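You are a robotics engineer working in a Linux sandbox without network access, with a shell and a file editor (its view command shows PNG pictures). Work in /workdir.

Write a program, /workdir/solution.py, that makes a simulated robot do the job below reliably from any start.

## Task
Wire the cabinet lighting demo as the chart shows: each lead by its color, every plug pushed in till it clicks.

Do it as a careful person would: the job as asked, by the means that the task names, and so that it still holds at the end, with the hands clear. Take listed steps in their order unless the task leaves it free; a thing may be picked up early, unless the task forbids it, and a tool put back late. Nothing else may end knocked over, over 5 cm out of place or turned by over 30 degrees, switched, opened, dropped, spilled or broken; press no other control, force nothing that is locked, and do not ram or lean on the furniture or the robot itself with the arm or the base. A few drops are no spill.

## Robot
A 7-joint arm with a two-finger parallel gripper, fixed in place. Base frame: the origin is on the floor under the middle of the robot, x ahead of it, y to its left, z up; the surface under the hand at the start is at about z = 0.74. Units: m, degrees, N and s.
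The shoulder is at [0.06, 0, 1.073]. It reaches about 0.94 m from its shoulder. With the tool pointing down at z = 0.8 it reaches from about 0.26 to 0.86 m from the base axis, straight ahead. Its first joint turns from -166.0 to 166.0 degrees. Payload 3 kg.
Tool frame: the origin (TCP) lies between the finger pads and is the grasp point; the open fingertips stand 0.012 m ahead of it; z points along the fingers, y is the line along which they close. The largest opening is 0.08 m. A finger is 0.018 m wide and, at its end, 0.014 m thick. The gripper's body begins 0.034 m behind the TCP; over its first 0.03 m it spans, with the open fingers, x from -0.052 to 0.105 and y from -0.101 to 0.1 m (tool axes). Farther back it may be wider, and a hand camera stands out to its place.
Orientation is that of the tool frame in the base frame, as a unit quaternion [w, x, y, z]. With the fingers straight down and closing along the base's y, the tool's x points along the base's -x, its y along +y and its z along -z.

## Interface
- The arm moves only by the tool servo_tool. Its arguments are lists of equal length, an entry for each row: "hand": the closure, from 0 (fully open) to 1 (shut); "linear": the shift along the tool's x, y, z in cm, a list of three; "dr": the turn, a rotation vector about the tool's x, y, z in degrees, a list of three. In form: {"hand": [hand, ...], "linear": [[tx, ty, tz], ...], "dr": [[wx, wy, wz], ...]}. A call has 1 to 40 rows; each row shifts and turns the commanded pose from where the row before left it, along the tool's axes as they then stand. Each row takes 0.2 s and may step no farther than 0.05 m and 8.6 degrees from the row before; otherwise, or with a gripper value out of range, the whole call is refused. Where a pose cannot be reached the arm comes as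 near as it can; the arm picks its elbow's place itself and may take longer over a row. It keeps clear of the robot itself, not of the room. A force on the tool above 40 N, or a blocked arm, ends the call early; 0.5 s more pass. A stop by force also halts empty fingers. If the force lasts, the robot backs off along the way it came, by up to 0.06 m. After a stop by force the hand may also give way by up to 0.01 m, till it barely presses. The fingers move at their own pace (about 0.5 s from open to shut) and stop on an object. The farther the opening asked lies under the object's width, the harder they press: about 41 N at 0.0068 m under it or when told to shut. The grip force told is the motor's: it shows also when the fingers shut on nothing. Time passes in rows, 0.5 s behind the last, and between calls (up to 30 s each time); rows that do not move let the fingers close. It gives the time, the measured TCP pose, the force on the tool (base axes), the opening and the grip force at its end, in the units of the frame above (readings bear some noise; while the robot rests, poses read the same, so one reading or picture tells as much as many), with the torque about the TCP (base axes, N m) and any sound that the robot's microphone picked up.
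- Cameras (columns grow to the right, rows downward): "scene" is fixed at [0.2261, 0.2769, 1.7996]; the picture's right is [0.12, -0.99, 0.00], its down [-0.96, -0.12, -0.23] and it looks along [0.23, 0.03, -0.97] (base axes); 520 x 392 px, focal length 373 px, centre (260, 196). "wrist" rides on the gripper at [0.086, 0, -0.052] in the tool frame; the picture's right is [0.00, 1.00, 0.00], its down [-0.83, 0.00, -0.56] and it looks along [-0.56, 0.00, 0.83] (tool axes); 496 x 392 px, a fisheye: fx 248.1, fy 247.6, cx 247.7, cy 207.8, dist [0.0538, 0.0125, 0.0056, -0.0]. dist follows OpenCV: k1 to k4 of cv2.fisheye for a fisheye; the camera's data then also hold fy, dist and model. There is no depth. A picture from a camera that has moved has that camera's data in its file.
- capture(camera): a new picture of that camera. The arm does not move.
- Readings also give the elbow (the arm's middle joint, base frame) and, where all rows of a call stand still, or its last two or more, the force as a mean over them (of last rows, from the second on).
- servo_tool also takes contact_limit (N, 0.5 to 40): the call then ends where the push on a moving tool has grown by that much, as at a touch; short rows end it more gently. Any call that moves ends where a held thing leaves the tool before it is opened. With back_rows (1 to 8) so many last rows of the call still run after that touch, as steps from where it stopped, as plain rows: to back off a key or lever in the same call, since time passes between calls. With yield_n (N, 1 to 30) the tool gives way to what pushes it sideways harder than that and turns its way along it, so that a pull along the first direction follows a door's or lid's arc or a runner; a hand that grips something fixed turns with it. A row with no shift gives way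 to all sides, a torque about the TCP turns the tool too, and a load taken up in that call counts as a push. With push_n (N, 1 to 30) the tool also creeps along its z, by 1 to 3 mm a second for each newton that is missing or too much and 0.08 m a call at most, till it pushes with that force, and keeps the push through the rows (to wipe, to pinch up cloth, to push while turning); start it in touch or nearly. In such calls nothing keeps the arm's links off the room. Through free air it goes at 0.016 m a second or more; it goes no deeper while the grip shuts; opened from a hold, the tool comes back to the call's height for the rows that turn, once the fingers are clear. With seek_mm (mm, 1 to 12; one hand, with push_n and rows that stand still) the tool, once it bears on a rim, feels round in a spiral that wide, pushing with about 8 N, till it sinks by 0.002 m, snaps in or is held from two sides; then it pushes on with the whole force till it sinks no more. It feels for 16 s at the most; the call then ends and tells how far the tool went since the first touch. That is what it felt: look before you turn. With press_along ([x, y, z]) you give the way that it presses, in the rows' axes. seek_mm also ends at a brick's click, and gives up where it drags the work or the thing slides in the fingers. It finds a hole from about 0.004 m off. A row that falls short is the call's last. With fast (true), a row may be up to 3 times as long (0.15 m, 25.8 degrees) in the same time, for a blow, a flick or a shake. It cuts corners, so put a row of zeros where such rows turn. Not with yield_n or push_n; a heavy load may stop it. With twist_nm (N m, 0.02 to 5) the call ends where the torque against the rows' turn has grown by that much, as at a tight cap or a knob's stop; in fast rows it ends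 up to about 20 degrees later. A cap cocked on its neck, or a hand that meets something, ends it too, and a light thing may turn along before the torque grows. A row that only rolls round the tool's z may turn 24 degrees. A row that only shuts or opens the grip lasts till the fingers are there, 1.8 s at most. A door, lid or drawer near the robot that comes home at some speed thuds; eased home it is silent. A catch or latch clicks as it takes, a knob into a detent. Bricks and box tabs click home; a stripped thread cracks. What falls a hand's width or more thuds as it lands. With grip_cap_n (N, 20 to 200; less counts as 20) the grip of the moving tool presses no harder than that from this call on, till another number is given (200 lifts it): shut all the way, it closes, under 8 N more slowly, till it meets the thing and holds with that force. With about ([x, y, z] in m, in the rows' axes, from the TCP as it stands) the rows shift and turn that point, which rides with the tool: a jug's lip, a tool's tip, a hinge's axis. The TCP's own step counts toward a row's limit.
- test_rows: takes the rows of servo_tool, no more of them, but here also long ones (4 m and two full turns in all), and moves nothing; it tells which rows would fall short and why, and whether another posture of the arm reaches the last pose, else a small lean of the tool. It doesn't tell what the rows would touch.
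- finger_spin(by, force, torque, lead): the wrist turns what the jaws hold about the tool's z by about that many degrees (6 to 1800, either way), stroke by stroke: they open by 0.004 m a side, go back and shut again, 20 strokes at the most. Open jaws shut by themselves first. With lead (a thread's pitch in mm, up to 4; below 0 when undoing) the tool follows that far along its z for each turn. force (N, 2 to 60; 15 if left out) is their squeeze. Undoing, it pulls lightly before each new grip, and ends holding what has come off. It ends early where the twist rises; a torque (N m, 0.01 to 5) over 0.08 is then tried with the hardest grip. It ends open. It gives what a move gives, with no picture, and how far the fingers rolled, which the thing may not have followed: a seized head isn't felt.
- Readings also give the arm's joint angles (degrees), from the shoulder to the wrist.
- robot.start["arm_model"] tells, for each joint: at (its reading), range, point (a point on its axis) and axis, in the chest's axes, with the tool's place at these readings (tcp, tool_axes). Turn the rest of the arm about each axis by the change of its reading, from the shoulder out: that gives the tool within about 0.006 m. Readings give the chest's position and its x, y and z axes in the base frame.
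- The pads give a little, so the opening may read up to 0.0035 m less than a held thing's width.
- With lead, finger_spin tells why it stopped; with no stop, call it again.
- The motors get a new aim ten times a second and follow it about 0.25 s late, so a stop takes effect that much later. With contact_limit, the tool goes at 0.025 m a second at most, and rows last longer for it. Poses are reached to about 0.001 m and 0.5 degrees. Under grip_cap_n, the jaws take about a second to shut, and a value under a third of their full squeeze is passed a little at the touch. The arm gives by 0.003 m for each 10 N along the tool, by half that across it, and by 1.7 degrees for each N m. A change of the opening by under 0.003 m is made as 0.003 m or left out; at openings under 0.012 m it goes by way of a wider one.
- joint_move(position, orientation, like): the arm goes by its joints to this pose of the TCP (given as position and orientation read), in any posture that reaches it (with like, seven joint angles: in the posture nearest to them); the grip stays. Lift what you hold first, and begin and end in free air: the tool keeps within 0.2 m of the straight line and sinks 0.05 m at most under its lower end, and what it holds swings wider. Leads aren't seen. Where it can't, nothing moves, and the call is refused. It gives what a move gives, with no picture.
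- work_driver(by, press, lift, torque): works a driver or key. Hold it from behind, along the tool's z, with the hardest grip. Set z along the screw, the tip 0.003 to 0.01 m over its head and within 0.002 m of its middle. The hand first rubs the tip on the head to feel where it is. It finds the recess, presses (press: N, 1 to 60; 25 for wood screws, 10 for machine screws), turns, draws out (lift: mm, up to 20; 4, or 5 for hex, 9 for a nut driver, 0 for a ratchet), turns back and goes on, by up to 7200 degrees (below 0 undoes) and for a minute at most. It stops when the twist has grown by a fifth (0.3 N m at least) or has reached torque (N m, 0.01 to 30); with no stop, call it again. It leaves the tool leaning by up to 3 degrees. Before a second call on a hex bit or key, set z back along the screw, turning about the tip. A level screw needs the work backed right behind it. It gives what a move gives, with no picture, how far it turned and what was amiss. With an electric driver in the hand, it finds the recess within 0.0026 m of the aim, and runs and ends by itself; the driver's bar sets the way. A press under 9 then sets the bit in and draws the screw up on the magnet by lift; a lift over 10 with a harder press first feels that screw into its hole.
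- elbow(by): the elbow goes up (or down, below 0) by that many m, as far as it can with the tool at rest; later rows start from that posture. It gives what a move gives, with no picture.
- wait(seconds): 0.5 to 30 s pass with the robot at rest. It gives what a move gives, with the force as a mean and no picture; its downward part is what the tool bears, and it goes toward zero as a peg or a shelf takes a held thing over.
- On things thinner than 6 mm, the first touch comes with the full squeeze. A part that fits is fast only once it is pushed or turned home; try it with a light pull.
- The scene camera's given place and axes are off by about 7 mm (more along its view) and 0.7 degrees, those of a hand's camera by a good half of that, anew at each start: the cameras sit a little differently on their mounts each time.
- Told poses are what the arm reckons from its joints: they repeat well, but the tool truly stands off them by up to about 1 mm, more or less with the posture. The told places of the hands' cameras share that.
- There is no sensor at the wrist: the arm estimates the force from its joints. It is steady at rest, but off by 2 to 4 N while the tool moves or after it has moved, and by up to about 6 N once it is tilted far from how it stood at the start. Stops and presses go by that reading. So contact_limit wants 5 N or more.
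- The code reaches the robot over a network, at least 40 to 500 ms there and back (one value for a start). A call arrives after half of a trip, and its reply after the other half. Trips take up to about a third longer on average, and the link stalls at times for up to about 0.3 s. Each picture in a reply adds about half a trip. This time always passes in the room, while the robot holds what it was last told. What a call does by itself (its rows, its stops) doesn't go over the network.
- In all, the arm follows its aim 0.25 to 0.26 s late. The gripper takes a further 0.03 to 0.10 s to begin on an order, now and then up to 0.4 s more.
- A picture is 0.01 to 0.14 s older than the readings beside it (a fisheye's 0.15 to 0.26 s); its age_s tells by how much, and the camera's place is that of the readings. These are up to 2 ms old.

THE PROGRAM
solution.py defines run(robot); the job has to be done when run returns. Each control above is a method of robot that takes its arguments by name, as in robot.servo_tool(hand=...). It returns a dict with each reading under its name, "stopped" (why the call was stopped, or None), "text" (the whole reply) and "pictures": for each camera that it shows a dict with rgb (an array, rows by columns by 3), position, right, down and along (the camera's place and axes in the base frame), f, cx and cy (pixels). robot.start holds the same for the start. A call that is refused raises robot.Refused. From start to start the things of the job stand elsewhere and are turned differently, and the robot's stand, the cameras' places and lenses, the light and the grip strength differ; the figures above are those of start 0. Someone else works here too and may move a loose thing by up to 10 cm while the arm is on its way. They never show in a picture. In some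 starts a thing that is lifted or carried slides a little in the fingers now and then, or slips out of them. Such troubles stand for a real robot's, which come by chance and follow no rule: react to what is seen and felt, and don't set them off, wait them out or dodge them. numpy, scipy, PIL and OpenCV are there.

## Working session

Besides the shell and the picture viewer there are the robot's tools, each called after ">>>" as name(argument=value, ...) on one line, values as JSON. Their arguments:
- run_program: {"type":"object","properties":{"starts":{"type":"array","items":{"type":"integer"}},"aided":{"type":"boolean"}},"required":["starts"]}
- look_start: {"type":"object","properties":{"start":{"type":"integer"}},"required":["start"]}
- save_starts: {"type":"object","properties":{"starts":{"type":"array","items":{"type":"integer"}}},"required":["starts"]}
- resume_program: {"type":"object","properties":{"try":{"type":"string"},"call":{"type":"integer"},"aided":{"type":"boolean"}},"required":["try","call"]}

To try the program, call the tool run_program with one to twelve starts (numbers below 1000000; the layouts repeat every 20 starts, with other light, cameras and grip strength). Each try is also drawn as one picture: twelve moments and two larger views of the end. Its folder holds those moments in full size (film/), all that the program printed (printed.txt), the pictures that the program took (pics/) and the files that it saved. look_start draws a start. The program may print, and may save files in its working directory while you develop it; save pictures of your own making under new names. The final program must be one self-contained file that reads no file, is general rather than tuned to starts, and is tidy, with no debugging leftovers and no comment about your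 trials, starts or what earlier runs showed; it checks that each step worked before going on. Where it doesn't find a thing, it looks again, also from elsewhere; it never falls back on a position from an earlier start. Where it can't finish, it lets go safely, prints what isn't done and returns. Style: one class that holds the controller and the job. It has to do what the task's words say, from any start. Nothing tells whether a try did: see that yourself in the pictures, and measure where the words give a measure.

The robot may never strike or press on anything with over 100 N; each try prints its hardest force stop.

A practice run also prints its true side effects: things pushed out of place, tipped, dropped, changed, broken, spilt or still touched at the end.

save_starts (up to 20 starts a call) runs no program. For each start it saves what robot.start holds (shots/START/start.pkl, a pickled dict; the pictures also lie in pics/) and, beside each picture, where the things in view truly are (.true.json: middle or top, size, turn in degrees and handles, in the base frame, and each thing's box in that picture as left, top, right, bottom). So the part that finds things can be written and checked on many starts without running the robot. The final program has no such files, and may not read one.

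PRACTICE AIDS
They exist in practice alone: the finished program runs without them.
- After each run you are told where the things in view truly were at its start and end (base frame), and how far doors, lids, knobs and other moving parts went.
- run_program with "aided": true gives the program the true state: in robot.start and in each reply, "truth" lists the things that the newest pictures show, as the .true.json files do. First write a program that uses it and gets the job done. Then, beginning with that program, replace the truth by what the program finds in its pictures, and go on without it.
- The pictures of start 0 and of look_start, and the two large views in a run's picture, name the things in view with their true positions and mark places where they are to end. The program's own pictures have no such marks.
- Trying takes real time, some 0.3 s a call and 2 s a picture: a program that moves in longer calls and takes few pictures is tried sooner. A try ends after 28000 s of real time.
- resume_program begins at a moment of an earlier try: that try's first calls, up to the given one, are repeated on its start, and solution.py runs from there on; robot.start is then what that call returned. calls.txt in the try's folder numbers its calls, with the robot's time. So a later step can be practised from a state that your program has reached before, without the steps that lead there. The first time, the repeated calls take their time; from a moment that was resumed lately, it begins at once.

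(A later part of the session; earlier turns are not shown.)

View /workdir/dev/g.png

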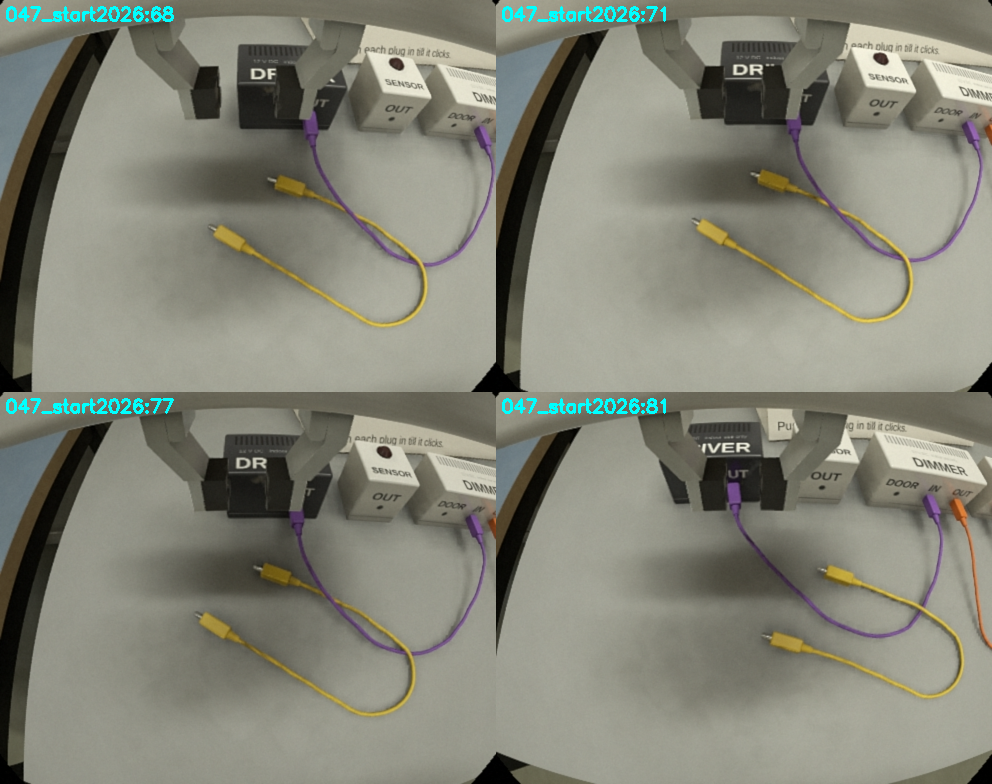

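```bash
cd /workdir && ./build.sh && cp solution.py dev/final_048.py && rm -rf dev/src_048 && cp -r src dev/src_048 && wc -l solution.py && cat src/20_eyes.py src/30_row.py src/40_plugs.py src/90_tail.py
```

```text
1263 solution.py
    # ---------------------------------------------------------------- pictures

    def view_of(self, picture):
        axes = np.array([picture["right"], picture["down"], picture["along"]]).T
        return SimpleNamespace(
            rgb=np.asarray(picture["rgb"], np.float32), position=np.array(picture["position"]),
            axes=Rotation.from_matrix(axes).as_matrix(), centre=np.array([picture["cx"], picture["cy"]]),
            focal=np.array([picture["f"], picture.get("fy", picture["f"])]), dist=picture.get("dist"),
            tool=(self.position, self.axes), opening=self.width, colours=None, hidden=None)

    def look(self, camera="wrist"):
        self.take(self.robot.wait(seconds=0.5))
        return self.view_of(self.robot.capture(camera=camera)["pictures"][camera])

    def eye(self, view):
        """The camera's place and axes; those of the wrist camera are set right for its mount."""
        if view.dist is None:
            return view.position, view.axes
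        return view.position + view.axes @ self.mount[:3], view.axes @ self.turn(self.mount[3:])

    def project(self, view, points):
        position, axes = self.eye(view)
        seen = (np.asarray(points, float) - position) @ axes
        if view.dist is None:
            return seen[..., :2] / np.maximum(seen[..., 2:], 1e-3) * view.focal + view.centre
        radius = np.maximum(np.linalg.norm(seen[..., :2], axis=-1), 1e-12)
        angle = np.arctan2(radius, seen[..., 2])
        bent = angle * np.polyval([*view.dist[::-1], 1], angle ** 2)
        return seen[..., :2] * (bent / radius)[..., None] * view.focal + view.centre

    @staticmethod
    def sample(image, pixels, outside=0):
        flat = np.ascontiguousarray(pixels.reshape(-1, pixels.shape[-2], 2), np.float32)
        values = cv2.remap(image, flat, None, cv2.INTER_LINEAR, borderValue=outside)
        return values.reshape(pixels.shape[:-1] + image.shape[2:])

    @staticmethod
    def plane(corner, across, down, size, step):
        """A grid of points, size[0] along across by size[1] along down."""
        i, j = np.meshgrid(np.arange(0, size[0], step), np.arange(0, size[1], step))
        return corner + i[..., None] * np.asarray(across) + j[..., None] * np.asarray(down)

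    def hidden(self, view):
        """1 where the picture shows the hand itself or lies outside the lens, else 0."""
        if view.hidden is None:
            view.hidden = np.zeros(view.rgb.shape[:2], np.float32)
            if view.dist is not None:
                position, axes = view.tool
                body = np.array([(x, y, -0.033) for x in (0.024, -0.07) for y in np.linspace(-0.1, 0.1, 21)])
                strips = [body[[k, k + 1, k + 21, k + 22]] for k in range(20)]
                for part in strips + [self.box_edges(*box) for box in self.finger_boxes(view.opening)]:
                    outline = cv2.convexHull(self.project(view, position + part @ axes.T).round().astype(np.int32))
                    cv2.fillConvexPoly(view.hidden, outline, 1)
                v, u = np.indices(view.hidden.shape)
                view.hidden[np.hypot(u - view.centre[0], v - view.centre[1]) > 1.17 * view.focal[0]] = 1
        return view.hidden

    @staticmethod
    def tints(rgb):
        """For each lead's colour: how surely each pixel has it, and how much of it."""
        red, green, blue = np.moveaxis(rgb.astype(np.float32), -1, 0)
        a, b = red - (green + blue) / 2, 0.866 * (green - blue)
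        chroma, hue = np.hypot(a, b), (np.degrees(np.arctan2(b, a)) + 30) % 360 - 30
        bright = np.maximum(np.maximum(red, green), blue) + 12
        maps = {}
        for name, (low, high) in HUES.items():
            spare = np.clip(max(low - WOOD_HUE, WOOD_HUE - high) / 2, 0, 30)
            match, wide = (np.clip((np.minimum(hue - low, high - hue) + more) / 4 + 0.5, 0, 1) for more in (0, spare))
            least = 0.22 if high < 90 else 0.13
            maps[name] = SimpleNamespace(sure=match * np.clip((chroma / bright - least) / 0.14, 0, 1),
                                         chroma=match * chroma, shaded=match * chroma * (150 / bright) ** 0.7,
                                         glancing=wide * chroma)
        return maps

    def colours(self, view):
        if view.colours is None:
            view.colours = self.tints(cv2.GaussianBlur(view.rgb, (0, 0), 0.6) / self.white)
        return view.colours

    # ---------------------------------------------------------------- the devices

    @staticmethod
    def row_match(grey, step):
        """How well the devices' tops match a plan view for each place of the row's origin; 1 is the most."""
        edge, band = np.array([-0.5, -0.5, 0, 0.5, 0.5], np.float32), np.full(9, 1 / 9, np.float32)
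        rise_s = np.tanh(cv2.sepFilter2D(grey, -1, edge, band) / 0.15)
        rise_n = np.tanh(cv2.sepFilter2D(grey, -1, band, edge) / 0.15)
        shade = cv2.blur(grey, (15, 9))
        rows, columns = np.array(grey.shape) - np.ceil(DEVICES[3, 1, 1::-1] / step).astype(int)

        def at(image, s, n):
            return image[round(n / step):, round(s / step):][:rows, :columns]

        driver, dimmer = DEVICES[[0, 2], :, :2].mean(1)
        terms = [(4, np.clip((at(shade, *dimmer) - at(shade, *driver)) / 0.7, -1, 1))]
        for (left, front, _), (right, back, _) in DEVICES[1:4]:
            terms += [(1.5, at(rise_s, left, back / 2)), (1.5, -at(rise_s, right, back / 2))]
            for s in np.linspace(left + 0.025, right - 0.025, round((right - left) / 0.05)):
                terms += [(1, at(rise_n, s, front)), (0.5, -at(rise_n, s, back))]
        return sum(weight * term for weight, term in terms) / sum(weight for weight, _ in terms)

    def row_guess(self, view):
        """How well the devices' tops match at the likeliest place of the row, that place and its heading."""
        step, corner = 0.005, np.array([-1.3, -1.3, TABLE_Z])
        tops = self.project(view, self.plane(corner + DEVICES[0, 1, 2] * UP, (1, 0, 0), (0, 1, 0), (2.6, 2.6), step))
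        grey = self.sample(cv2.GaussianBlur(view.rgb, (0, 0), 0.6), tops).min(-1)
        grey[self.sample(self.hidden(view), tops, 1) > 0.5] = np.median(view.rgb.min(-1))
        grey, guesses = np.log(grey + 10), []
        for heading in np.radians(np.arange(-150, 150, 1.0)):
            ahead = np.array([np.cos(heading), np.sin(heading)])
            right = np.array([ahead[1], -ahead[0]])
            start = 0.3 * ahead - right
            plan = cv2.warpAffine(grey, np.c_[right, ahead, (start - corner[:2]) / step], (360, 140),
                                  flags=cv2.INTER_LINEAR | cv2.WARP_INVERSE_MAP, borderMode=cv2.BORDER_REPLICATE)
            _, score, _, (i, j) = cv2.minMaxLoc(self.row_match(plan, step))
            guesses.append((score, np.r_[start + step * (i * right + j * ahead), TABLE_Z], heading))
        return max(guesses, key=lambda guess: guess[0])

    def find_row(self):
        """Finds the row roughly, then makes sure of it from above with the wrist camera."""
        views = [self.view_of(picture) for picture in self.robot.start["pictures"].values()]
        ends = np.array([(0, 0, 0), (SOCKET_S[-1], 0, 0)])
        for sweep in (0, 0, 0, 25, 0, -25, 0, 60, 0, -60, 0):
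            self.set_row(*max(map(self.row_guess, views), key=lambda guess: guess[0])[1:])
            expected, middle = self.world(ends), self.world((0.42, -0.03, 0)) * (1, 1, 0)
            ahead = self.turn(np.radians(sweep) * UP) @ self.unit(middle)
            position = np.clip(np.linalg.norm(middle), 0.45, 0.7) * ahead + (TABLE_Z + 0.37) * UP
            axes = self.hand_axes(ahead, 10)
            self.swing(position, axes, self.posture(position, axes), np.inf)
            view = self.look()
            score, origin, heading = self.row_guess(view)
            self.set_row(origin, heading)
            if score > 0.8 and np.linalg.norm(self.world(ends) - expected, axis=1).max() < 0.06:
                table = self.project(view, self.plane(self.world((0.1, -0.15, 0)), *self.row.T[:2], (0.6, 0.13), 0.004))
                grey = np.median(self.sample(view.rgb, table)[self.sample(self.hidden(view), table, 1) < 0.5], 0)
                self.white = grey / grey.mean()
                return
            views = [view, self.look("scene")]
        raise Trouble("the row of devices is nowhere to be seen")

    def chart_readings(self, view):
        """Counts the orders of colours met by level lines that cross all twelve lead ends on the chart."""
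        pixels = self.project(view, self.plane(self.world((-0.2, 0.2, 0.3)), self.row[:, 0], -UP, (1.1, 0.28), 0.001))
        rgb = cv2.blur(self.sample(view.rgb, pixels), (3, 5))
        paper = cv2.medianBlur(rgb.astype(np.uint8), 61) + 1.0
        strokes = np.array([tint.chroma for tint in self.tints(150 * rgb / paper).values()])
        pale = (paper / self.white).min(-1)
        pale = (pale > 0.72 * np.percentile(pale, 97)) & (self.sample(self.hidden(view), pixels, 1) < 0.5)
        labels = np.where(pale & (strokes.max(0) > 18), strokes.argmax(0), -1)
        columns, names, readings = np.arange(labels.shape[1]), list(HUES), Counter()
        for slope, level in product(np.arange(-0.24, 0.25, 0.03), range(-40, 320, 2)):
            line = labels[np.clip(level + slope * (columns - 550), 0, len(labels) - 1).astype(int), columns]
            starts = np.flatnonzero(np.diff(line, prepend=-2))
            runs = [(start + width / 2, line[start]) for start, width in zip(starts, np.diff(starts))
                    if line[start] >= 0 and width >= 3]
            for first in range(len(runs) - 11):
                places, colours = zip(*runs[first:first + 12])
                if (np.bincount(colours, minlength=6) == 2).all() and np.diff(places).max() < 3 * np.diff(places).min():
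                    readings[tuple(names[k] for k in colours)] += 1
        return readings

    def read_chart(self):
        """Reads which colour goes into each socket; the chart shows them in the order of the row."""
        readings = Counter()
        for s, n, h, bearing in ((0.36, -0.02, 0.3, 0), (0.24, 0, 0.28, 0), (0.48, 0, 0.28, 10), (0.36, -0.1, 0.3, 0),
                                 (0.1, -0.02, 0.3, -10), (0.56, -0.04, 0.3, 0)):
            self.travel(*self.first_pose([(self.world((s, n - back, h)), self.hand_axes(self.heading(bearing), 35))
                                          for back in (0, 0.04, 0.08, 0.12)], room=0.03))
            readings += self.chart_readings(self.look())
            for order, votes in readings.most_common(1):
                if votes >= 30 and votes > 0.8 * sum(readings.values()):
                    self.wanted = order
                    return
        raise Trouble("the chart can't be read")

    def holes(self, view):
        """The pixels of round dark spots on the devices' fronts."""
        step = 0.0005
        middle = self.local(self.eye(view)[0])[0]
        points = self.plane(self.world((middle - 0.25, 0, 0.06)), self.row[:, 0], -UP, (0.5, 0.06), step)
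        pixels = self.project(view, points)
        grey = self.sample(view.rgb.max(-1), pixels)
        seen = cv2.erode((self.sample(self.hidden(view), pixels, 1) < 0.5).astype(np.uint8), np.ones((25, 25))) > 0
        soft = cv2.GaussianBlur(grey, (0, 0), 1.8)
        ring = np.array([np.roll(soft, (round(12 * np.sin(a)), round(12 * np.cos(a))), (0, 1))
                         for a in np.arange(12) * np.pi / 6])
        dark = seen * (1 - cv2.GaussianBlur(grey, (0, 0), 2.5) / (ring.min(0) + 1)) * (ring.min(0) > 0.75 * ring.max(0))
        dark = dark.astype(np.float32)
        found = []
        for j, i in np.argwhere((dark > 0.3) & (dark == cv2.dilate(dark, np.ones((15, 15)))))[:60]:
            if min(i, j) >= 11 and j + 11 < grey.shape[0] and i + 11 < grey.shape[1]:
                patch = np.s_[j - 11:j + 12, i - 11:i + 12]
                level = np.median(ring[:, j, i])
                weight = np.clip(0.85 * level - grey[patch], 0, 0.4 * level)
                found.append(self.project(view, np.tensordot(weight, points[patch], 2) / weight.sum()))
        return np.array(found).reshape(-1, 2)

    def name_holes(self, view, holes, leeway):
        """Pairs spots with sockets, by the shift of the whole row that explains most of them."""
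        if len(holes) < 2:
            return []
        grid = np.arange(-leeway, leeway + 1e-6, 0.002)
        shifts = np.array(list(product(grid, grid, grid[np.abs(grid) < 0.009]))) @ self.row.T
        sockets = self.sockets[1:] + shifts[:, None]
        metres = np.linalg.norm(sockets - self.eye(view)[0], axis=-1) / view.focal[0]
        gaps = np.linalg.norm(self.project(view, sockets)[:, :, None] - holes, axis=-1) * metres[..., None]
        score = np.maximum(1 - (gaps.min(-1) / 0.004) ** 2, 0).sum(-1) - 10 * np.linalg.norm(shifts, axis=-1)
        best = gaps[score.argmax()]
        pairs = [(k + 1, holes[best[k].argmin()]) for k in range(len(best)) if best[k].min() < 0.003]
        return pairs if len(pairs) >= (3 if leeway > 0.005 else 2) else []

    def adjust(self, views, sightings):
        """Fits the camera's mount, the row and each socket's place to the sightings."""
        origin, heading = self.origin, np.arctan2(self.row[1, 1], self.row[0, 1])
        nominal = np.c_[SOCKET_S, np.zeros(12), np.full(12, SOCKET_H)]

        def misfit(x):
            self.mount = x[:6]
            self.set_row(origin + x[6:9], heading + x[9])
            self.sockets = self.world(nominal + x[10:].reshape(12, 3))
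            errors = [(self.project(view, self.sockets[[k for k, _ in pairs]]) - [p for _, p in pairs]).ravel() / 0.4
                      for view, pairs in zip(views, sightings) if pairs]
            return np.r_[np.concatenate(errors), x[:3] / 0.004, x[3:6] / 0.007,
                         (self.origin[2] - TABLE_Z) / 0.0007, x[10:] / 0.0007]

        fit = least_squares(misfit, np.r_[self.mount, np.zeros(40)], x_scale=1e-3, loss="soft_l1", f_scale=2)
        return 0.4 * np.median(np.abs(misfit(fit.x)[:-43]))

    def survey(self):
        """Measures the sockets, and with them how the wrist camera sits on its mount."""
        self.sockets = self.world(np.c_[SOCKET_S, np.zeros(12), np.full(12, SOCKET_H)])
        views = []
        for shift in (0, 0.03, -0.03):
            for s, bearing, tilt in ((0.74, 0, 20), (0.60, -22, 20), (0.56, 22, 18), (0.42, 0, 18),
                                     (0.28, -22, 15), (0.26, 22, 15), (0.10, 0, 15)):
                self.travel(*self.first_pose(
                    [(self.world((s + shift, -back, 0.11)), self.hand_axes(self.heading(bearing), tilt + more))
                     for back in (0.07, 0.09, 0.12, 0.15) for more in (0, -8, 8)], room=0.03))
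                views.append(self.look())
            for leeway in (0.028, 0.004):
                sightings = [self.name_holes(view, self.holes(view), leeway) for view in views]
                counts = np.bincount([k for pairs in sightings for k, _ in pairs], minlength=12)
                if counts.sum() < 16:
                    break
                error = self.adjust(views, sightings)
            else:
                if error < 0.5 and (counts[1:] > 0).all():
                    return
        raise Trouble("the sockets could not be measured")

    # ---------------------------------------------------------------- the plugs

    def plug_at(self, centre, ahead):
        side = self.unit(np.cross(UP, ahead))
        return SimpleNamespace(centre=np.array(centre, float), axes=np.array([ahead, side, np.cross(ahead, side)]).T)

    @staticmethod
    def overlaps(plug, centre):
        return (np.abs((centre - plug.centre) @ plug.axes) < 1.7 * BODY)[:2].all()

    def outline(self, view, plug, grow=0.0):
        """The pixels of the plug's body, grown by that much."""
        corners = plug.centre + (np.array(list(product((-1, 1), repeat=3))) * (BODY + grow)) @ plug.axes.T
        mask = np.zeros(view.rgb.shape[:2], np.float32)
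        hull = cv2.convexHull((8 * self.project(view, corners)).round().astype(np.int32))
        return cv2.fillConvexPoly(mask, hull, 1, shift=3)

    def loose_plugs(self, view, colour):
        """The plugs of that colour that lie on the table in this view, the surest first."""
        step = 0.001
        middle = self.local(self.eye(view)[0])
        points = self.plane(self.world((middle[0] - 0.3, -0.42, BODY[2])), *self.row.T[:2], (0.6, 0.46), step)
        pixels = self.project(view, points)
        own = self.colours(view)[colour].sure * (1 - self.hidden(view))
        for k in self.plugged:
            if self.wanted[k] == colour:
                own = own * (1 - self.outline(view, self.seated(k), 0.003))
        others = sum(tint.sure for name, tint in self.colours(view).items() if name != colour)
        own, others = self.sample(own, pixels), self.sample(np.minimum(others, 1), pixels)
        place = self.local(points)
        own[(place[..., 1] > -0.003) & (place[..., 0] > DEVICES[-1, 0, 0] - 0.035)] = 0
        evidence = np.maximum(own, 0.5 * others)

        x, y = np.meshgrid(np.arange(-26, 27), np.abs(np.arange(-14, 15)))
        pattern = (1.0 * ((np.abs(x) <= 13) & (y <= 5)) + 2.5 * ((x < -14) & (x > -24) & (y <= 2))
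                   - 0.6 * ((np.abs(x) <= 14) & (y >= 10)) - 1.5 * ((x >= 19) & (y <= 6))
                   - 0.6 * ((x < -18) & (y >= 7) & (y <= 11)))
        pattern = (pattern / pattern[pattern > 0].sum()).astype(np.float32)
        thick = cv2.blur(own, (9, 9))
        guesses = []
        for _ in range(8):
            _, most, _, spot = cv2.minMaxLoc(thick)
            if most < 0.62:
                break
            cv2.circle(thick, spot, 13, 0, -1)
            best = []
            for angle in np.radians(np.arange(0, 360, 7.5)):
                spin = np.array([[np.cos(angle), -np.sin(angle)], [np.sin(angle), np.cos(angle)]])
                patch = cv2.warpAffine(evidence, np.c_[spin, spot - spin @ (40, 19)], (81, 39),
                                       flags=cv2.INTER_LINEAR | cv2.WARP_INVERSE_MAP)
                _, score, _, (i, j) = cv2.minMaxLoc(cv2.matchTemplate(patch, pattern, cv2.TM_CCORR))
                best.append((score, angle, *(spot + spin @ (i - 14, j - 5))))
            guesses.append(max(best))
        plugs = []
        for score, angle, i, j in sorted(guesses, reverse=True):
            centre = points[0, 0] + self.row @ (i * step, j * step, 0)
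            if score > 0.45 and not any(self.overlaps(plug, centre) for plug in plugs):
                plug = self.fit_plug([view], colour, self.plug_at(centre, self.heading(np.degrees(angle) - 90)),
                                     (0.005, 0.005, 0.0003, 0.01, 0.01, 0.2))
                plug.score, plug.axes = score, self.right_way_round(view, colour, plug)
                if (plug.fit > 0.35 and self.local(plug.centre)[1] < -0.005
                        and not any(self.overlaps(other, plug.centre) for other in plugs)):
                    plugs.append(plug)
        return plugs

    def seated(self, socket):
        """Where a plug stands when it is home in that socket."""
        return self.plug_at(self.sockets[socket] - BODY[0] * self.row[:, 1], self.row[:, 1])

    def rim_edges(self, view, colour, plug, reach, held):
        """Points along the body's outline, their outward normals and the colour's edge near each."""
        corners = np.array(list(product((-1, 1), repeat=3))) * (BODY - EDGE_RADIUS)
        pixels = self.project(view, plug.centre + corners @ plug.axes.T)
        hull = cv2.convexHull(pixels.astype(np.float32), returnPoints=False).ravel()
        points, normals = [], []
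        for a, b in zip(hull, np.roll(hull, -1)):
            along = pixels[b] - pixels[a]
            normal = self.unit(along[::-1] * (1, -1))
            normal *= np.sign(normal @ (pixels[a] - pixels.mean(0)))
            count = int(np.linalg.norm(along) / 1.5) + 1
            points += [corners[a] + (corners[b] - corners[a]) * (k + 0.5) / count for k in range(count)]
            normals += [normal] * count
        points, normals = np.array(points), np.array(normals)
        rim = self.rim(view, plug, points, normals)
        steps = np.arange(-reach - 3, reach + 3.01, 0.25)
        tint = self.colours(view)[colour]
        tint = tint.glancing if held else tint.shaded if self.local(plug.centre)[2] < 0.02 else tint.chroma
        chroma = self.sample(tint, rim[:, None] + steps[:, None] * normals[:, None])
        inside = np.array([chroma[:, k - 10:k].mean(1) for k in range(12, len(steps) - 12)]).T
        outside = np.array([chroma[:, k + 1:k + 11].mean(1) for k in range(12, len(steps) - 12)]).T
        at = (inside - outside).argmax(1)
        rows = np.arange(len(at))
        near = at[:, None] + 12 + np.arange(-8, 9)
        fall = np.maximum(chroma[rows[:, None], near - 1] - chroma[rows[:, None], near + 1], 0) ** 2 + 1e-9
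        edges = rim + ((fall * steps[near]).sum(1) / fall.sum(1))[:, None] * normals
        inside, outside = inside[rows, at], outside[rows, at]
        good = (inside > max(8, 0.3 * np.median(inside))) & (outside < 0.55 * inside)
        if not held:
            good &= self.sample(self.hidden(view), edges[None], 1)[0] < 0.5
        return points[good], normals[good], edges[good], len(good)

    def rim(self, view, plug, points, normals):
        points = plug.centre + points @ plug.axes.T
        bulge = EDGE_RADIUS * view.focal[0] / np.linalg.norm(points - self.eye(view)[0], axis=-1)
        return self.project(view, points) + bulge[:, None] * normals

    def fit_plug(self, views, colour, guess, leeway, held=False):
        """Fits the plug's outline to its colour's edges; leeway is how far each of six ways may be off."""
        def moved(x):
            x = x * leeway
            return SimpleNamespace(centre=guess.centre + guess.axes @ x[:3], axes=guess.axes @ self.turn(x[3:]))

        def misfit(x, found):
            return np.concatenate([((self.rim(view, moved(x), points, normals) - edges) * normals).sum(1)
                                   for view, (points, normals, edges, _) in zip(views, found)])

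        x = np.zeros(6)
        for reach in (7, 5, 4, 3, 2, 2):
            found = [self.rim_edges(view, colour, moved(x), reach, held) for view in views]
            for _ in range(3):
                errors = misfit(x, found)
                slopes = np.array([misfit(x + 0.01 * e, found) - errors for e in np.eye(6)]).T / 0.01
                weights = 1 / (1 + (errors / (0.35 * reach)) ** 2)
                x = x - np.linalg.solve(slopes.T * weights @ slopes + np.eye(6), slopes.T @ (weights * errors) + x)
        plug, errors = moved(x), np.abs(misfit(x, found))
        parts = np.split(errors, np.cumsum([len(points) for points, *_ in found])[:-1])
        plug.fit = min((part < 1.0).sum() / count for part, (*_, count) in zip(parts, found))
        return plug



def run(robot):
    Wiring(robot).run()
```

>>> run_program(starts=[3000,3001,3002,3003,3004,3005,3006,3007,3008,3009,3010,3011])

```text
start 3000: the program ran to its end; ended at 863 s after 517 calls; force stops 0; side effects: none; picture: runs/048_start3000/film.png
truly, at the start (base frame, m): purple lead middle [0.275, 0.32, 0.743]; purple plug middle [0.36, 0.399, 0.746], turned -67.0 degrees; purple plug middle [0.391, 0.326, 0.746], turned -67.0 degrees; yellow lead middle [0.167, 0.48, 0.743]; yellow plug middle [0.26, 0.55, 0.746], turned -74.0 degrees; yellow plug middle [0.283, 0.473, 0.746], turned -74.0 degrees; orange lead middle [0.433, 0.244, 0.743]; orange plug middle [0.489, 0.346, 0.746], turned -49.0 degrees; orange plug middle [0.541, 0.286, 0.746], turned -49.0 degrees; red lead middle [0.728, -0.13, 0.743]; red plug middle [0.748, -0.015, 0.746], turned -30.0 degrees; red plug middle [0.817, -0.055, 0.746], turned -30.0 degrees; green lead middle [0.531, 0.141, 0.743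]; green plug middle [0.558, 0.255, 0.746], turned -33.0 degrees; green plug middle [0.625, 0.211, 0.746], turned -33.0 degrees; blue lead middle [0.533, 0.052, 0.744]
truly, at the end (base frame, m): purple lead middle [0.376, 0.407, 0.754]; purple plug middle [0.358, 0.555, 0.77], turned -45.0 degrees; purple plug middle [0.524, 0.389, 0.77], turned -45.0 degrees; yellow lead middle [0.38, 0.381, 0.755]; yellow plug middle [0.425, 0.488, 0.77], turned -45.0 degrees; yellow plug middle [0.491, 0.423, 0.77], turned -45.0 degrees; orange lead middle [0.511, 0.249, 0.755]; orange plug middle [0.557, 0.356, 0.77], turned -45.0 degrees; orange plug middle [0.622, 0.291, 0.77], turned -45.0 degrees; red lead middle [0.677, 0.108, 0.759]; red plug middle [0.653, 0.26, 0.77], turned -45.0 degrees; red plug middle [0.828, 0.085, 0.771], turned -45.0 degrees; green lead middle [0.713, 0.075, 0.758]; green plug middle [0.684, 0.229, 0.77], turned -44.0 degrees; green plug middle [0.867, 0.046, 0.77], turned -45.0 degrees; blue lead middle [0.678, 0.084, 0.752]
All twelve plugs clicked in as the chart shows and are still home.

start 3001: the program ran to its end; ended at 777 s after 497 calls; force stops 0; side effects: none; picture: runs/048_start3001/film.png
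truly, at the start (base frame, m): purple lead middle [0.226, 0.387, 0.743]; purple plug middle [0.266, 0.497, 0.746], turned -40.0 degrees; purple plug middle [0.327, 0.446, 0.746], turned -40.0 degrees; yellow lead middle [0.144, 0.545, 0.743]; yellow plug middle [0.206, 0.644, 0.746], turned -52.0 degrees; yellow plug middle [0.255, 0.581, 0.746], turned -52.0 degrees; orange lead middle [0.376, 0.298, 0.743]; orange plug middle [0.428, 0.403, 0.746], turned -46.0 degrees; orange plug middle [0.483, 0.345, 0.746], turned -46.0 degrees; red lead middle [0.655, 0.051, 0.743]; red plug middle [0.725, 0.144, 0.746], turned -57.0 degrees; red plug middle [0.768, 0.077, 0.746], turned -57.0 degrees; green lead middle [0.464, 0.224, 0.743]; green plug middle [0.51, 0.331, 0.746], turned -43.0 degrees; green plug middle [0.568, 0.276, 0.746], turned -43.0 degrees; blue lead middle [0.431, 0.099, 0.742]
truly, at the end (base frame, m): purple lead middle [0.304, 0.478, 0.754]; purple plug middle [0.287, 0.626, 0.77], turned -45.0 degrees; purple plug middle [0.453, 0.46, 0.77], turned -45.0 degrees; yellow lead middle [0.309, 0.452, 0.755]; yellow plug middle [0.354, 0.559, 0.77], turned -45.0 degrees; yellow plug middle [0.42, 0.493, 0.77], turned -45.0 degrees; orange lead middle [0.441, 0.32, 0.755]; orange plug middle [0.486, 0.427, 0.77], turned -45.0 degrees; orange plug middle [0.551, 0.362, 0.77], turned -45.0 degrees; red lead middle [0.606, 0.179, 0.757]; red plug middle [0.582, 0.331, 0.77], turned -45.0 degrees; red plug middle [0.757, 0.156, 0.77], turned -45.0 degrees; green lead middle [0.642, 0.146, 0.758]; green plug middle [0.614, 0.299, 0.769], turned -45.0 degrees; green plug middle [0.796, 0.117, 0.771], turned -45.0 degrees; blue lead middle [0.608, 0.155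, 0.752]
All twelve plugs clicked in as the chart shows and are still home.

start 3002: the program ran to its end; ended at 761 s after 457 calls; force stops 0; side effects: none; picture: runs/048_start3002/film.png
truly, at the start (base frame, m): purple lead middle [0.195, 0.421, 0.743]; purple plug middle [0.273, 0.508, 0.746], turned -62.0 degrees; purple plug middle [0.311, 0.437, 0.746], turned -62.0 degrees; yellow lead middle [0.134, 0.525, 0.743]; yellow plug middle [0.204, 0.618, 0.746], turned -57.0 degrees; yellow plug middle [0.248, 0.551, 0.746], turned -57.0 degrees; orange lead middle [0.302, 0.299, 0.743]; orange plug middle [0.364, 0.398, 0.746], turned -53.0 degrees; orange plug middle [0.413, 0.334, 0.746], turned -53.0 degrees; red lead middle [0.553, -0.016, 0.742]; red plug middle [0.642, 0.059, 0.746], turned -71.0 degrees; red plug middle [0.669, -0.016, 0.746], turned -71.0 degrees; green lead middle [0.391, 0.244, 0.743]; green plug middle [0.479, 0.321, 0.746], turned -69.0 degrees; green plug middle [0.508, 0.246, 0.746], turned -69.0 degrees; blue lead middle [0.502, 0.076, 0.743]
truly, at the end (base frame, m): purple lead middle [0.304, 0.478, 0.755]; purple plug middle [0.287, 0.626, 0.77], turned -45.0 degrees; purple plug middle [0.453, 0.46, 0.77], turned -45.0 degrees; yellow lead middle [0.309, 0.452, 0.755]; yellow plug middle [0.354, 0.559, 0.77], turned -45.0 degrees; yellow plug middle [0.42, 0.493, 0.77], turned -45.0 degrees; orange lead middle [0.444, 0.316, 0.756]; orange plug middle [0.486, 0.427, 0.77], turned -45.0 degrees; orange plug middle [0.551, 0.362, 0.77], turned -45.0 degrees; red lead middle [0.606, 0.179, 0.758]; red plug middle [0.582, 0.331, 0.77], turned -45.0 degrees; red plug middle [0.757, 0.156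, 0.77], turned -45.0 degrees; green lead middle [0.642, 0.146, 0.759]; green plug middle [0.614, 0.3, 0.77], turned -45.0 degrees; green plug middle [0.796, 0.117, 0.771], turned -45.0 degrees; blue lead middle [0.61, 0.153, 0.753]
All twelve plugs clicked in as the chart shows and are still home.

start 3003: the program ran to its end; ended at 787 s after 547 calls; force stops 0; side effects: none; picture: runs/048_start3003/film.png
truly, at the start (base frame, m): purple lead middle [0.343, 0.452, 0.743]; purple plug middle [0.386, 0.561, 0.746], turned -41.0 degrees; purple plug middle [0.446, 0.508, 0.746], turned -41.0 degrees; yellow lead middle [0.271, 0.538, 0.743]; yellow plug middle [0.281, 0.655, 0.746], turned -25.0 degrees; yellow plug middle [0.354, 0.621, 0.746], turned -25.0 degrees; orange lead middle [0.422, 0.39, 0.743]; orange plug middle [0.503, 0.473, 0.746], turned -64.0 degrees; orange plug middle [0.538, 0.401, 0.746], turned -64.0 degrees; red lead middle [0.695, 0.034, 0.743]; red plug middle [0.753, 0.135, 0.746], turned -50.0 degrees; red plug middle [0.804, 0.074, 0.746], turned -50.0 degrees; green lead middle [0.539, 0.276, 0.743]; green plug middle [0.584, 0.383, 0.746], turned -43.0 degrees; green plug middle [0.643, 0.329, 0.746], turned -43.0 degrees; blue lead middle [0.523, 0.123, 0.74]
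truly, at the end (base frame, m): purple lead middle [0.411, 0.513, 0.755]; purple plug middle [0.393, 0.662, 0.77], turned -45.0 degrees; purple plug middle [0.559, 0.495, 0.77], turned -45.0 degrees; yellow lead middle [0.415, 0.487, 0.756]; yellow plug middle [0.46, 0.594, 0.77], turned -45.0 degrees; yellow plug middle [0.526, 0.529, 0.771], turned -45.0 degrees; orange lead middle [0.55, 0.352, 0.755]; orange plug middle [0.592, 0.462, 0.77], turned -45.0 degrees; orange plug middle [0.657, 0.397, 0.77], turned -45.0 degrees; red lead middle [0.721, 0.21, 0.756]; red plug middle [0.689, 0.366, 0.77], turned -45.0 degrees; red plug middle [0.863, 0.191, 0.771], turned -45.0 degrees; green lead middle [0.746, 0.187, 0.753]; green plug middle [0.72, 0.335, 0.77], turned -45.0 degrees; green plug middle [0.902, 0.153, 0.77], turned -45.0 degrees; blue lead middle [0.711, 0.191, 0.755]
All twelve plugs clicked in as the chart shows and are still home.

start 3004: the program ran to its end; ended at 1070 s after 644 calls; force stops 0; side effects: none; picture: runs/048_start3004/film.png
truly, at the start (base frame, m): purple lead middle [0.352, 0.385, 0.743]; purple plug middle [0.398, 0.49, 0.746], turned -42.0 degrees; purple plug middle [0.459, 0.438, 0.746], turned -45.0 degrees; yellow lead middle [0.243, 0.357, 0.741]; yellow plug middle [0.252, 0.474, 0.746], turned -23.0 degrees; yellow plug middle [0.33, 0.435, 0.748], turned -29.0 degrees; orange lead middle [0.429, 0.256, 0.744]; orange plug middle [0.51, 0.343, 0.746], turned -63.0 degrees; orange plug middle [0.544, 0.269, 0.746], turned -62.0 degrees; red lead middle [0.73, -0.076, 0.743]; red plug middle [0.785, 0.026, 0.746], turned -48.0 degrees; red plug middle [0.838, -0.033, 0.746], turned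 -48.0 degrees; green lead middle [0.517, 0.236, 0.743]; green plug middle [0.599, 0.318, 0.746], turned -65.0 degrees; green plug middle [0.633, 0.245, 0.746], turned -65.0 degrees; blue lead middle [0.566, 0.072, 0.743]
truly, at the end (base frame, m): purple lead middle [0.41, 0.442, 0.758]; purple plug middle [0.393, 0.591, 0.77], turned -45.0 degrees; purple plug middle [0.559, 0.425, 0.77], turned -45.0 degrees; yellow lead middle [0.416, 0.416, 0.754]; yellow plug middle [0.46, 0.524, 0.77], turned -45.0 degrees; yellow plug middle [0.526, 0.458, 0.77], turned -45.0 degrees; orange lead middle [0.55, 0.281, 0.756]; orange plug middle [0.592, 0.391, 0.771], turned -45.0 degrees; orange plug middle [0.657, 0.326, 0.77], turned -45.0 degrees; red lead middle [0.71, 0.145, 0.758]; red plug middle [0.689, 0.295, 0.77], turned -44.0 degrees; red plug middle [0.863, 0.121, 0.77], turned -46.0 degrees; green lead middle [0.744, 0.114, 0.757]; green plug middle [0.72, 0.264, 0.77], turned -45.0 degrees; green plug middle [0.901, 0.082, 0.77], turned -48.0 degrees; blue lead middle [0.723, 0.111, 0.753]
Trying again: the fingers met something on their way down.
All twelve plugs clicked in as the chart shows and are still home.

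start 3005: the program ran to its end; ended at 955 s after 495 calls; force stops 0; side effects: none; picture: runs/048_start3005/film.png
truly, at the start (base frame, m): purple lead middle [0.361, 0.356, 0.743]; purple plug middle [0.368, 0.472, 0.746], turned -23.0 degrees; purple plug middle [0.441, 0.44, 0.746], turned -23.0 degrees; yellow lead middle [0.256, 0.508, 0.743]; yellow plug middle [0.308, 0.613, 0.746], turned -46.0 degrees; yellow plug middle [0.363, 0.555, 0.746], turned -46.0 degrees; orange lead middle [0.472, 0.259, 0.743]; orange plug middle [0.523, 0.358, 0.746], turned -42.0 degrees; orange plug middle [0.583, 0.305, 0.746], turned -42.0 degrees; red lead middle [0.644, 0.027, 0.743]; red plug middle [0.708, 0.123, 0.746], turned -57.0 degrees; red plug middle [0.757, 0.058, 0.746], turned -54.0 degrees; green lead middle [0.482, 0.147, 0.742]; green plug middle [0.534, 0.25, 0.746], turned -45.0 degrees; green plug middle [0.59, 0.193, 0.746], turned -47.0 degrees; blue lead middle [0.556, 0.072, 0.743]
truly, at the end (base frame, m): purple lead middle [0.41, 0.443, 0.755]; purple plug middle [0.393, 0.591, 0.77], turned -45.0 degrees; purple plug middle [0.559, 0.425, 0.77], turned -45.0 degrees; yellow lead middle [0.415, 0.416, 0.755]; yellow plug middle [0.46, 0.524, 0.77], turned -45.0 degrees; yellow plug middle [0.526, 0.458, 0.77], turned -45.0 degrees; orange lead middle [0.54, 0.293, 0.755]; orange plug middle [0.592, 0.391, 0.77], turned -45.0 degrees; orange plug middle [0.657, 0.326, 0.77], turned -45.0 degrees; red lead middle [0.71, 0.147, 0.76]; red plug middle [0.689, 0.295, 0.77], turned -45.0 degrees; red plug middle [0.863, 0.12, 0.771], turned -45.0 degrees; green lead middle [0.749, 0.112, 0.754]; green plug middle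 [0.72, 0.264, 0.77], turned -44.0 degrees; green plug middle [0.902, 0.082, 0.77], turned -45.0 degrees; blue lead middle [0.714, 0.117, 0.754]
All twelve plugs clicked in as the chart shows and are still home.

start 3006: the program ran to its end; ended at 1137 s after 762 calls; force stops 0; side effects: none; picture: runs/048_start3006/film.png
truly, at the start (base frame, m): purple lead middle [0.265, 0.493, 0.744]; purple plug middle [0.351, 0.573, 0.746], turned -64.0 degrees; purple plug middle [0.381, 0.499, 0.746], turned -69.0 degrees; yellow lead middle [0.225, 0.583, 0.744]; yellow plug middle [0.227, 0.703, 0.746], turned -19.0 degrees; yellow plug middle [0.299, 0.67, 0.746], turned -23.0 degrees; orange lead middle [0.368, 0.454, 0.743]; orange plug middle [0.442, 0.544, 0.746], turned -60.0 degrees; orange plug middle [0.483, 0.475, 0.746], turned -60.0 degrees; red lead middle [0.635, 0.04, 0.742]; red plug middle [0.684, 0.146, 0.746], turned -45.0 degrees; red plug middle [0.741, 0.09, 0.746], turned -45.0 degrees; green lead middle [0.585, 0.245, 0.743]; green plug middle [0.582, 0.362, 0.746], turned -19.0 degrees; green plug middle [0.658, 0.337, 0.746], turned -18.0 degrees; blue lead middle [0.571, 0.165, 0.744]
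truly, at the end (base frame, m): purple lead middle [0.382, 0.543, 0.753]; purple plug middle [0.358, 0.696, 0.77], turned -43.0 degrees; purple plug middle [0.524, 0.531, 0.77], turned -45.0 degrees; yellow lead middle [0.384, 0.518, 0.755]; yellow plug middle [0.425, 0.63, 0.77], turned -45.0 degrees; yellow plug middle [0.491, 0.564, 0.77], turned -45.0 degrees; orange lead middle [0.512, 0.39, 0.756]; orange plug middle [0.557, 0.497, 0.771], turned -45.0 degrees; orange plug middle [0.622, 0.432, 0.77], turned -45.0 degrees; red lead middle [0.674, 0.253, 0.755]; red plug middle [0.653, 0.401, 0.77], turned -44.0 degrees; red plug middle [0.827, 0.227, 0.77], turned -48.0 degrees; green lead middle [0.714, 0.217, 0.758]; green plug middle [0.684, 0.37, 0.77], turned -45.0 degrees; green plug middle [0.867, 0.188, 0.771], turned -45.0 degrees; blue lead middle [0.682, 0.222, 0.753]
Trying again: the fingers met something on their way down.
Trying again: the fingers met something on their way down.
Trying again: the fingers met something on their way down.
Trying again: the fingers met something on their way down.
Trying again: the fingers did not get the yellow plug by its sides.
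Trying again: the yellow plug did not come free.
Trying again: the fingers did not get the yellow plug by its sides.
All twelve plugs clicked in as the chart shows and are still home.

start 3007: the program ran to its end; ended at 1057 s after 538 calls; force stops 0; side effects: none; picture: runs/048_start3007/film.png
truly, at the start (base frame, m): purple lead middle [0.313, 0.391, 0.743]; purple plug middle [0.359, 0.51, 0.746], turned -31.0 degrees; purple plug middle [0.413, 0.434, 0.746], turned -42.0 degrees; yellow lead middle [0.234, 0.597, 0.743]; yellow plug middle [0.322, 0.674, 0.746], turned -69.0 degrees; yellow plug middle [0.351, 0.599, 0.746], turned -69.0 degrees; orange lead middle [0.398, 0.339, 0.743]; orange plug middle [0.463, 0.431, 0.746], turned -52.0 degrees; orange plug middle [0.512, 0.372, 0.746], turned -57.0 degrees; red lead middle [0.787, 0.026, 0.743]; red plug middle [0.774, 0.142, 0.746], turned -14.0 degrees; red plug middle [0.852, 0.122, 0.746], turned -14.0 degrees; green lead middle [0.514, 0.32, 0.743]; green plug middle [0.593, 0.411, 0.746], turned -65.0 degrees; green plug middle [0.626, 0.338, 0.746], turned -65.0 degrees; blue lead middle [0.607, 0.068, 0.742]
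truly, at the end (base frame, m): purple lead middle [0.411, 0.513, 0.754]; purple plug middle [0.393, 0.662, 0.77], turned -45.0 degrees; purple plug middle [0.559, 0.496, 0.77], turned -45.0 degrees; yellow lead middle [0.415, 0.487, 0.755]; yellow plug middle [0.46, 0.594, 0.77], turned -45.0 degrees; yellow plug middle [0.526, 0.529, 0.77], turned -45.0 degrees; orange lead middle [0.609, 0.335, 0.761]; orange plug middle [0.592, 0.462, 0.77], turned -44.0 degrees; orange plug middle [0.657, 0.397, 0.769], turned -44.0 degrees; red lead middle [0.714, 0.213, 0.756]; red plug middle [0.689, 0.366, 0.77], turned -45.0 degrees; red plug middle [0.863, 0.191, 0.77], turned -45.0 degrees; green lead middle [0.742, 0.203, 0.76]; green plug middle [0.719, 0.335, 0.771], turned -45.0 degrees; green plug middle [0.902, 0.153, 0.77], turned -45.0 degrees; blue lead middle [0.713, 0.191, 0.752]
Trying again: the fingers met something on their way down.
All twelve plugs clicked in as the chart shows and are still home.

start 3008: the program ran to its end; ended at 881 s after 494 calls; force stops 0; side effects: none; picture: runs/048_start3008/film.png
truly, at the start (base frame, m): purple lead middle [0.344, 0.359, 0.743]; purple plug middle [0.376, 0.471, 0.746], turned -36.0 degrees; purple plug middle [0.44, 0.424, 0.746], turned -36.0 degrees; yellow lead middle [0.273, 0.477, 0.743]; yellow plug middle [0.29, 0.593, 0.746], turned -29.0 degrees; yellow plug middle [0.36, 0.554, 0.746], turned -29.0 degrees; orange lead middle [0.437, 0.31, 0.743]; orange plug middle [0.512, 0.399, 0.746], turned -60.0 degrees; orange plug middle [0.552, 0.329, 0.746], turned -60.0 degrees; red lead middle [0.811, -0.033, 0.743]; red plug middle [0.858, 0.074, 0.746], turned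 -44.0 degrees; red plug middle [0.916, 0.019, 0.746], turned -44.0 degrees; green lead middle [0.54, 0.129, 0.743]; green plug middle [0.559, 0.244, 0.746], turned -29.0 degrees; green plug middle [0.629, 0.205, 0.746], turned -29.0 degrees; blue lead middle [0.66, 0.027, 0.743]
truly, at the end (base frame, m): purple lead middle [0.41, 0.443, 0.755]; purple plug middle [0.393, 0.591, 0.77], turned -45.0 degrees; purple plug middle [0.559, 0.425, 0.77], turned -45.0 degrees; yellow lead middle [0.416, 0.415, 0.757]; yellow plug middle [0.46, 0.523, 0.771], turned -44.0 degrees; yellow plug middle [0.526, 0.458, 0.771], turned -45.0 degrees; orange lead middle [0.55, 0.281, 0.755]; orange plug middle [0.592, 0.392, 0.77], turned -45.0 degrees; orange plug middle [0.657, 0.326, 0.77], turned -45.0 degrees; red lead middle [0.711, 0.145, 0.759]; red plug middle [0.688, 0.295, 0.77], turned -45.0 degrees; red plug middle [0.863, 0.121, 0.77], turned -45.0 degrees; green lead middle [0.749, 0.11, 0.758]; green plug middle [0.72, 0.264, 0.77], turned -44.0 degrees; green plug middle [0.902, 0.082, 0.77], turned -45.0 degrees; blue lead middle [0.715, 0.118, 0.752]
All twelve plugs clicked in as the chart shows and are still home.

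start 3009: the program ran to its end; ended at 820 s after 528 calls; force stops 0; side effects: none; picture: runs/048_start3009/film.png
truly, at the start (base frame, m): purple lead middle [0.278, 0.401, 0.743]; purple plug middle [0.361, 0.492, 0.746], turned -74.0 degrees; purple plug middle [0.383, 0.415, 0.746], turned -74.0 degrees; yellow lead middle [0.177, 0.411, 0.743]; yellow plug middle [0.22, 0.519, 0.746], turned -42.0 degrees; yellow plug middle [0.28, 0.466, 0.746], turned -42.0 degrees; orange lead middle [0.371, 0.335, 0.743]; orange plug middle [0.469, 0.399, 0.746], turned -77.0 degrees; orange plug middle [0.487, 0.321, 0.746], turned -77.0 degrees; red lead middle [0.733, -0.056, 0.743]; red plug middle [0.749, 0.059, 0.746], turned -28.0 degrees; red plug middle [0.82, 0.021, 0.746], turned -28.0 degrees; green lead middle [0.52, 0.178, 0.743]; green plug middle [0.575, 0.28, 0.746], turned -48.0 degrees; green plug middle [0.628, 0.22, 0.746], turned -48.0 degrees; blue lead middle [0.601, 0.032, 0.743]
truly, at the end (base frame, m): purple lead middle [0.346, 0.438, 0.755]; purple plug middle [0.322, 0.591, 0.77], turned -45.0 degrees; purple plug middle [0.488, 0.425, 0.77], turned -45.0 degrees; yellow lead middle [0.344, 0.416, 0.755]; yellow plug middle [0.389, 0.524, 0.77], turned -45.0 degrees; yellow plug middle [0.455, 0.458, 0.77], turned -45.0 degrees; orange lead middle [0.477, 0.284, 0.753]; orange plug middle [0.522, 0.392, 0.77], turned -45.0 degrees; orange plug middle [0.587, 0.326, 0.769], turned -45.0 degrees; red lead middle [0.642, 0.144, 0.758]; red plug middle [0.618, 0.295, 0.77], turned -45.0 degrees; red plug middle [0.792, 0.121, 0.77], turned -45.0 degrees; green lead middle [0.678, 0.111, 0.757]; green plug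 middle [0.649, 0.264, 0.77], turned -45.0 degrees; green plug middle [0.831, 0.082, 0.77], turned -45.0 degrees; blue lead middle [0.646, 0.118, 0.75]
All twelve plugs clicked in as the chart shows and are still home.

start 3010: the program ran to its end; ended at 743 s after 493 calls; force stops 0; side effects: none; picture: runs/048_start3010/film.png
truly, at the start (base frame, m): purple lead middle [0.336, 0.35, 0.743]; purple plug middle [0.383, 0.457, 0.746], turned -44.0 degrees; purple plug middle [0.44, 0.402, 0.746], turned -44.0 degrees; yellow lead middle [0.272, 0.508, 0.743]; yellow plug middle [0.338, 0.604, 0.746], turned -55.0 degrees; yellow plug middle [0.384, 0.538, 0.746], turned -55.0 degrees; orange lead middle [0.425, 0.26, 0.743]; orange plug middle [0.478, 0.364, 0.746], turned -47.0 degrees; orange plug middle [0.532, 0.305, 0.746], turned -47.0 degrees; red lead middle [0.667, -0.001, 0.743]; red plug middle [0.766, 0.06, 0.746], turned -78.0 degrees; red plug middle [0.783, -0.018, 0.746], turned -78.0 degrees; green lead middle [0.542, 0.121, 0.744]; green plug middle [0.562, 0.236, 0.746], turned -30.0 degrees; green plug middle [0.631, 0.196, 0.746], turned -32.0 degrees; blue lead middle [0.578, 0.144, 0.743]
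truly, at the end (base frame, m): purple lead middle [0.41, 0.443, 0.754]; purple plug middle [0.393, 0.591, 0.77], turned -45.0 degrees; purple plug middle [0.559, 0.425, 0.77], turned -45.0 degrees; yellow lead middle [0.415, 0.416, 0.755]; yellow plug middle [0.46, 0.524, 0.77], turned -45.0 degrees; yellow plug middle [0.526, 0.458, 0.77], turned -45.0 degrees; orange lead middle [0.55, 0.281, 0.755]; orange plug middle [0.592, 0.392, 0.77], turned -45.0 degrees; orange plug middle [0.657, 0.326, 0.77], turned -45.0 degrees; red lead middle [0.71, 0.147, 0.76]; red plug middle [0.689, 0.295, 0.77], turned -45.0 degrees; red plug middle [0.863, 0.121, 0.77], turned -45.0 degrees; green lead middle [0.749, 0.111, 0.754]; green plug middle [0.72, 0.264, 0.77], turned -45.0 degrees; green plug middle [0.902, 0.082, 0.77], turned -46.0 degrees; blue lead middle [0.711, 0.121, 0.754]
All twelve plugs clicked in as the chart shows and are still home.

start 3011: the program ran to its end; ended at 688 s after 435 calls; force stops 0; side effects: none; picture: runs/048_start3011/film.png
truly, at the start (base frame, m): purple lead middle [0.282, 0.438, 0.743]; purple plug middle [0.348, 0.534, 0.746], turned -55.0 degrees; purple plug middle [0.394, 0.469, 0.746], turned -55.0 degrees; yellow lead middle [0.118, 0.509, 0.743]; yellow plug middle [0.217, 0.57, 0.746], turned -79.0 degrees; yellow plug middle [0.233, 0.492, 0.746], turned -79.0 degrees; orange lead middle [0.382, 0.329, 0.743]; orange plug middle [0.427, 0.437, 0.746], turned -43.0 degrees; orange plug middle [0.486, 0.383, 0.746], turned -43.0 degrees; red lead middle [0.646, 0.045, 0.743]; red plug middle [0.701, 0.147, 0.746], turned -48.0 degrees; red plug middle [0.754, 0.087, 0.746], turned -48.0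 degrees; green lead middle [0.45, 0.257, 0.743]; green plug middle [0.514, 0.354, 0.746], turned -53.0 degrees; green plug middle [0.562, 0.29, 0.746], turned -53.0 degrees; blue lead middle [0.545, 0.153, 0.743]
truly, at the end (base frame, m): purple lead middle [0.34, 0.513, 0.755]; purple plug middle [0.322, 0.662, 0.77], turned -45.0 degrees; purple plug middle [0.488, 0.496, 0.77], turned -45.0 degrees; yellow lead middle [0.344, 0.487, 0.756]; yellow plug middle [0.389, 0.594, 0.77], turned -45.0 degrees; yellow plug middle [0.455, 0.529, 0.771], turned -45.0 degrees; orange lead middle [0.476, 0.355, 0.755]; orange plug middle [0.522, 0.462, 0.77], turned -45.0 degrees; orange plug middle [0.587, 0.397, 0.77], turned -45.0 degrees; red lead middle [0.639, 0.216, 0.759]; red plug middle [0.617, 0.365, 0.771], turned -44.0 degrees; red plug middle [0.792, 0.191, 0.77], turned -45.0 degrees; green lead middle [0.677, 0.182, 0.758]; green plug middle [0.649, 0.335, 0.77], turned -45.0 degrees; green plug middle [0.831, 0.153, 0.77], turned -45.0 degrees; blue lead middle [0.647, 0.187, 0.753]
All twelve plugs clicked in as the chart shows and are still home.
```

```bash
cd /workdir/dev && cat fin.py && python3 fin.py 048_start3000 048_start3001 048_start3002 048_start3003 048_start3004 048_start3005 048_start3006 048_start3007 048_start3008 048_start3009 048_start3010 048_start3011; ls ../runs/048_start3006 ../runs/048_start3006/film
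```

```text
from off import *
import sys
ims=[]
for r in sys.argv[1:]:
    n=len(glob.glob(f'/workdir/runs/{r}/v*.pkl'))
    acc=None
    for i in range(n-3,n+1):
        w,v=mk(r,i)
        P=w.plane(w.world((-0.02,0.03,0.022)),w.row[:,0],-w.row[:,1],(0.89,0.25),0.0012)
        px=w.project(v,P); im=w.sample(v.rgb,px); ok=w.sample(w.hidden(v),px,1)<0.5
        d=np.abs(w.local(P)[...,0]-w.local(v.position)[0])+10*(~ok)
        if acc is None: acc,best=im,d
        else: m=d<best; acc[m]=im[m]; best=np.minimum(best,d)
    im=np.ascontiguousarray(u8(acc*1.15)); cv2.putText(im,r,(5,200),0,0.6,(0,255,255),2); ims.append(im)
save('g.png',grid(ims,2))
../runs/048_start3006:
calls.txt
film
film.png
pics
printed.txt
solution.py

../runs/048_start3006/film:
00_0s.png
01_35s.png
02_72s.png
03_141s.png
04_200s.png
05_282s.png
06_386s.png
07_532s.png
08_729s.png
09_858s.png
10_1005s.png
11_1137s.pngTraceback (most recent call last):
  File "/workdir/dev/fin.py", line 8, in <module>
    w,v=mk(r,i)
        ~~^^^^^
  File "/workdir/dev/off.py", line 5, in mk
    d,st=pickle.load(open(f'/workdir/runs/{run}/v{i:03d}.pkl','rb'))
                     ~~~~^^^^^^^^^^^^^^^^^^^^^^^^^^^^^^^^^^^^^^^^^^
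FileNotFoundError: [Errno 2] No such file or directory: '/workdir/runs/048_start3000/v-03.pkl'
```

View /workdir/dev/g.png

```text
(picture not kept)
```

```bash
cd /workdir && ls runs/048_start3006/pics | tail -6; cat > dev/ends.py <<'E'
import sys,glob,cv2,numpy as np
ims=[]
for r in sys.argv[1:]:
    P=sorted(glob.glob(f'/workdir/runs/{r}/pics/*wrist.png'))[-12:]
    row=[]
    for p in (P[1],P[4],P[7],P[10]):
        im=cv2.imread(p)[::-1,::-1][60:330,60:436].copy(); row.append(im)
    im=np.hstack(row); cv2.putText(im,r,(5,260),0,0.6,(0,255,255),2); ims.append(im)
cv2.imwrite('/workdir/dev/g.png',np.vstack(ims))
E
python3 dev/ends.py 048_start300{0,1,2,3,4,5}; cp dev/g.png dev/g1.png; python3 dev/ends.py 048_start300{6,7,8,9} 048_start301{0,1}
```

```text
810_wrist.json
810_wrist.png
813_wrist.json
813_wrist.png
816_wrist.json
816_wrist.png
```

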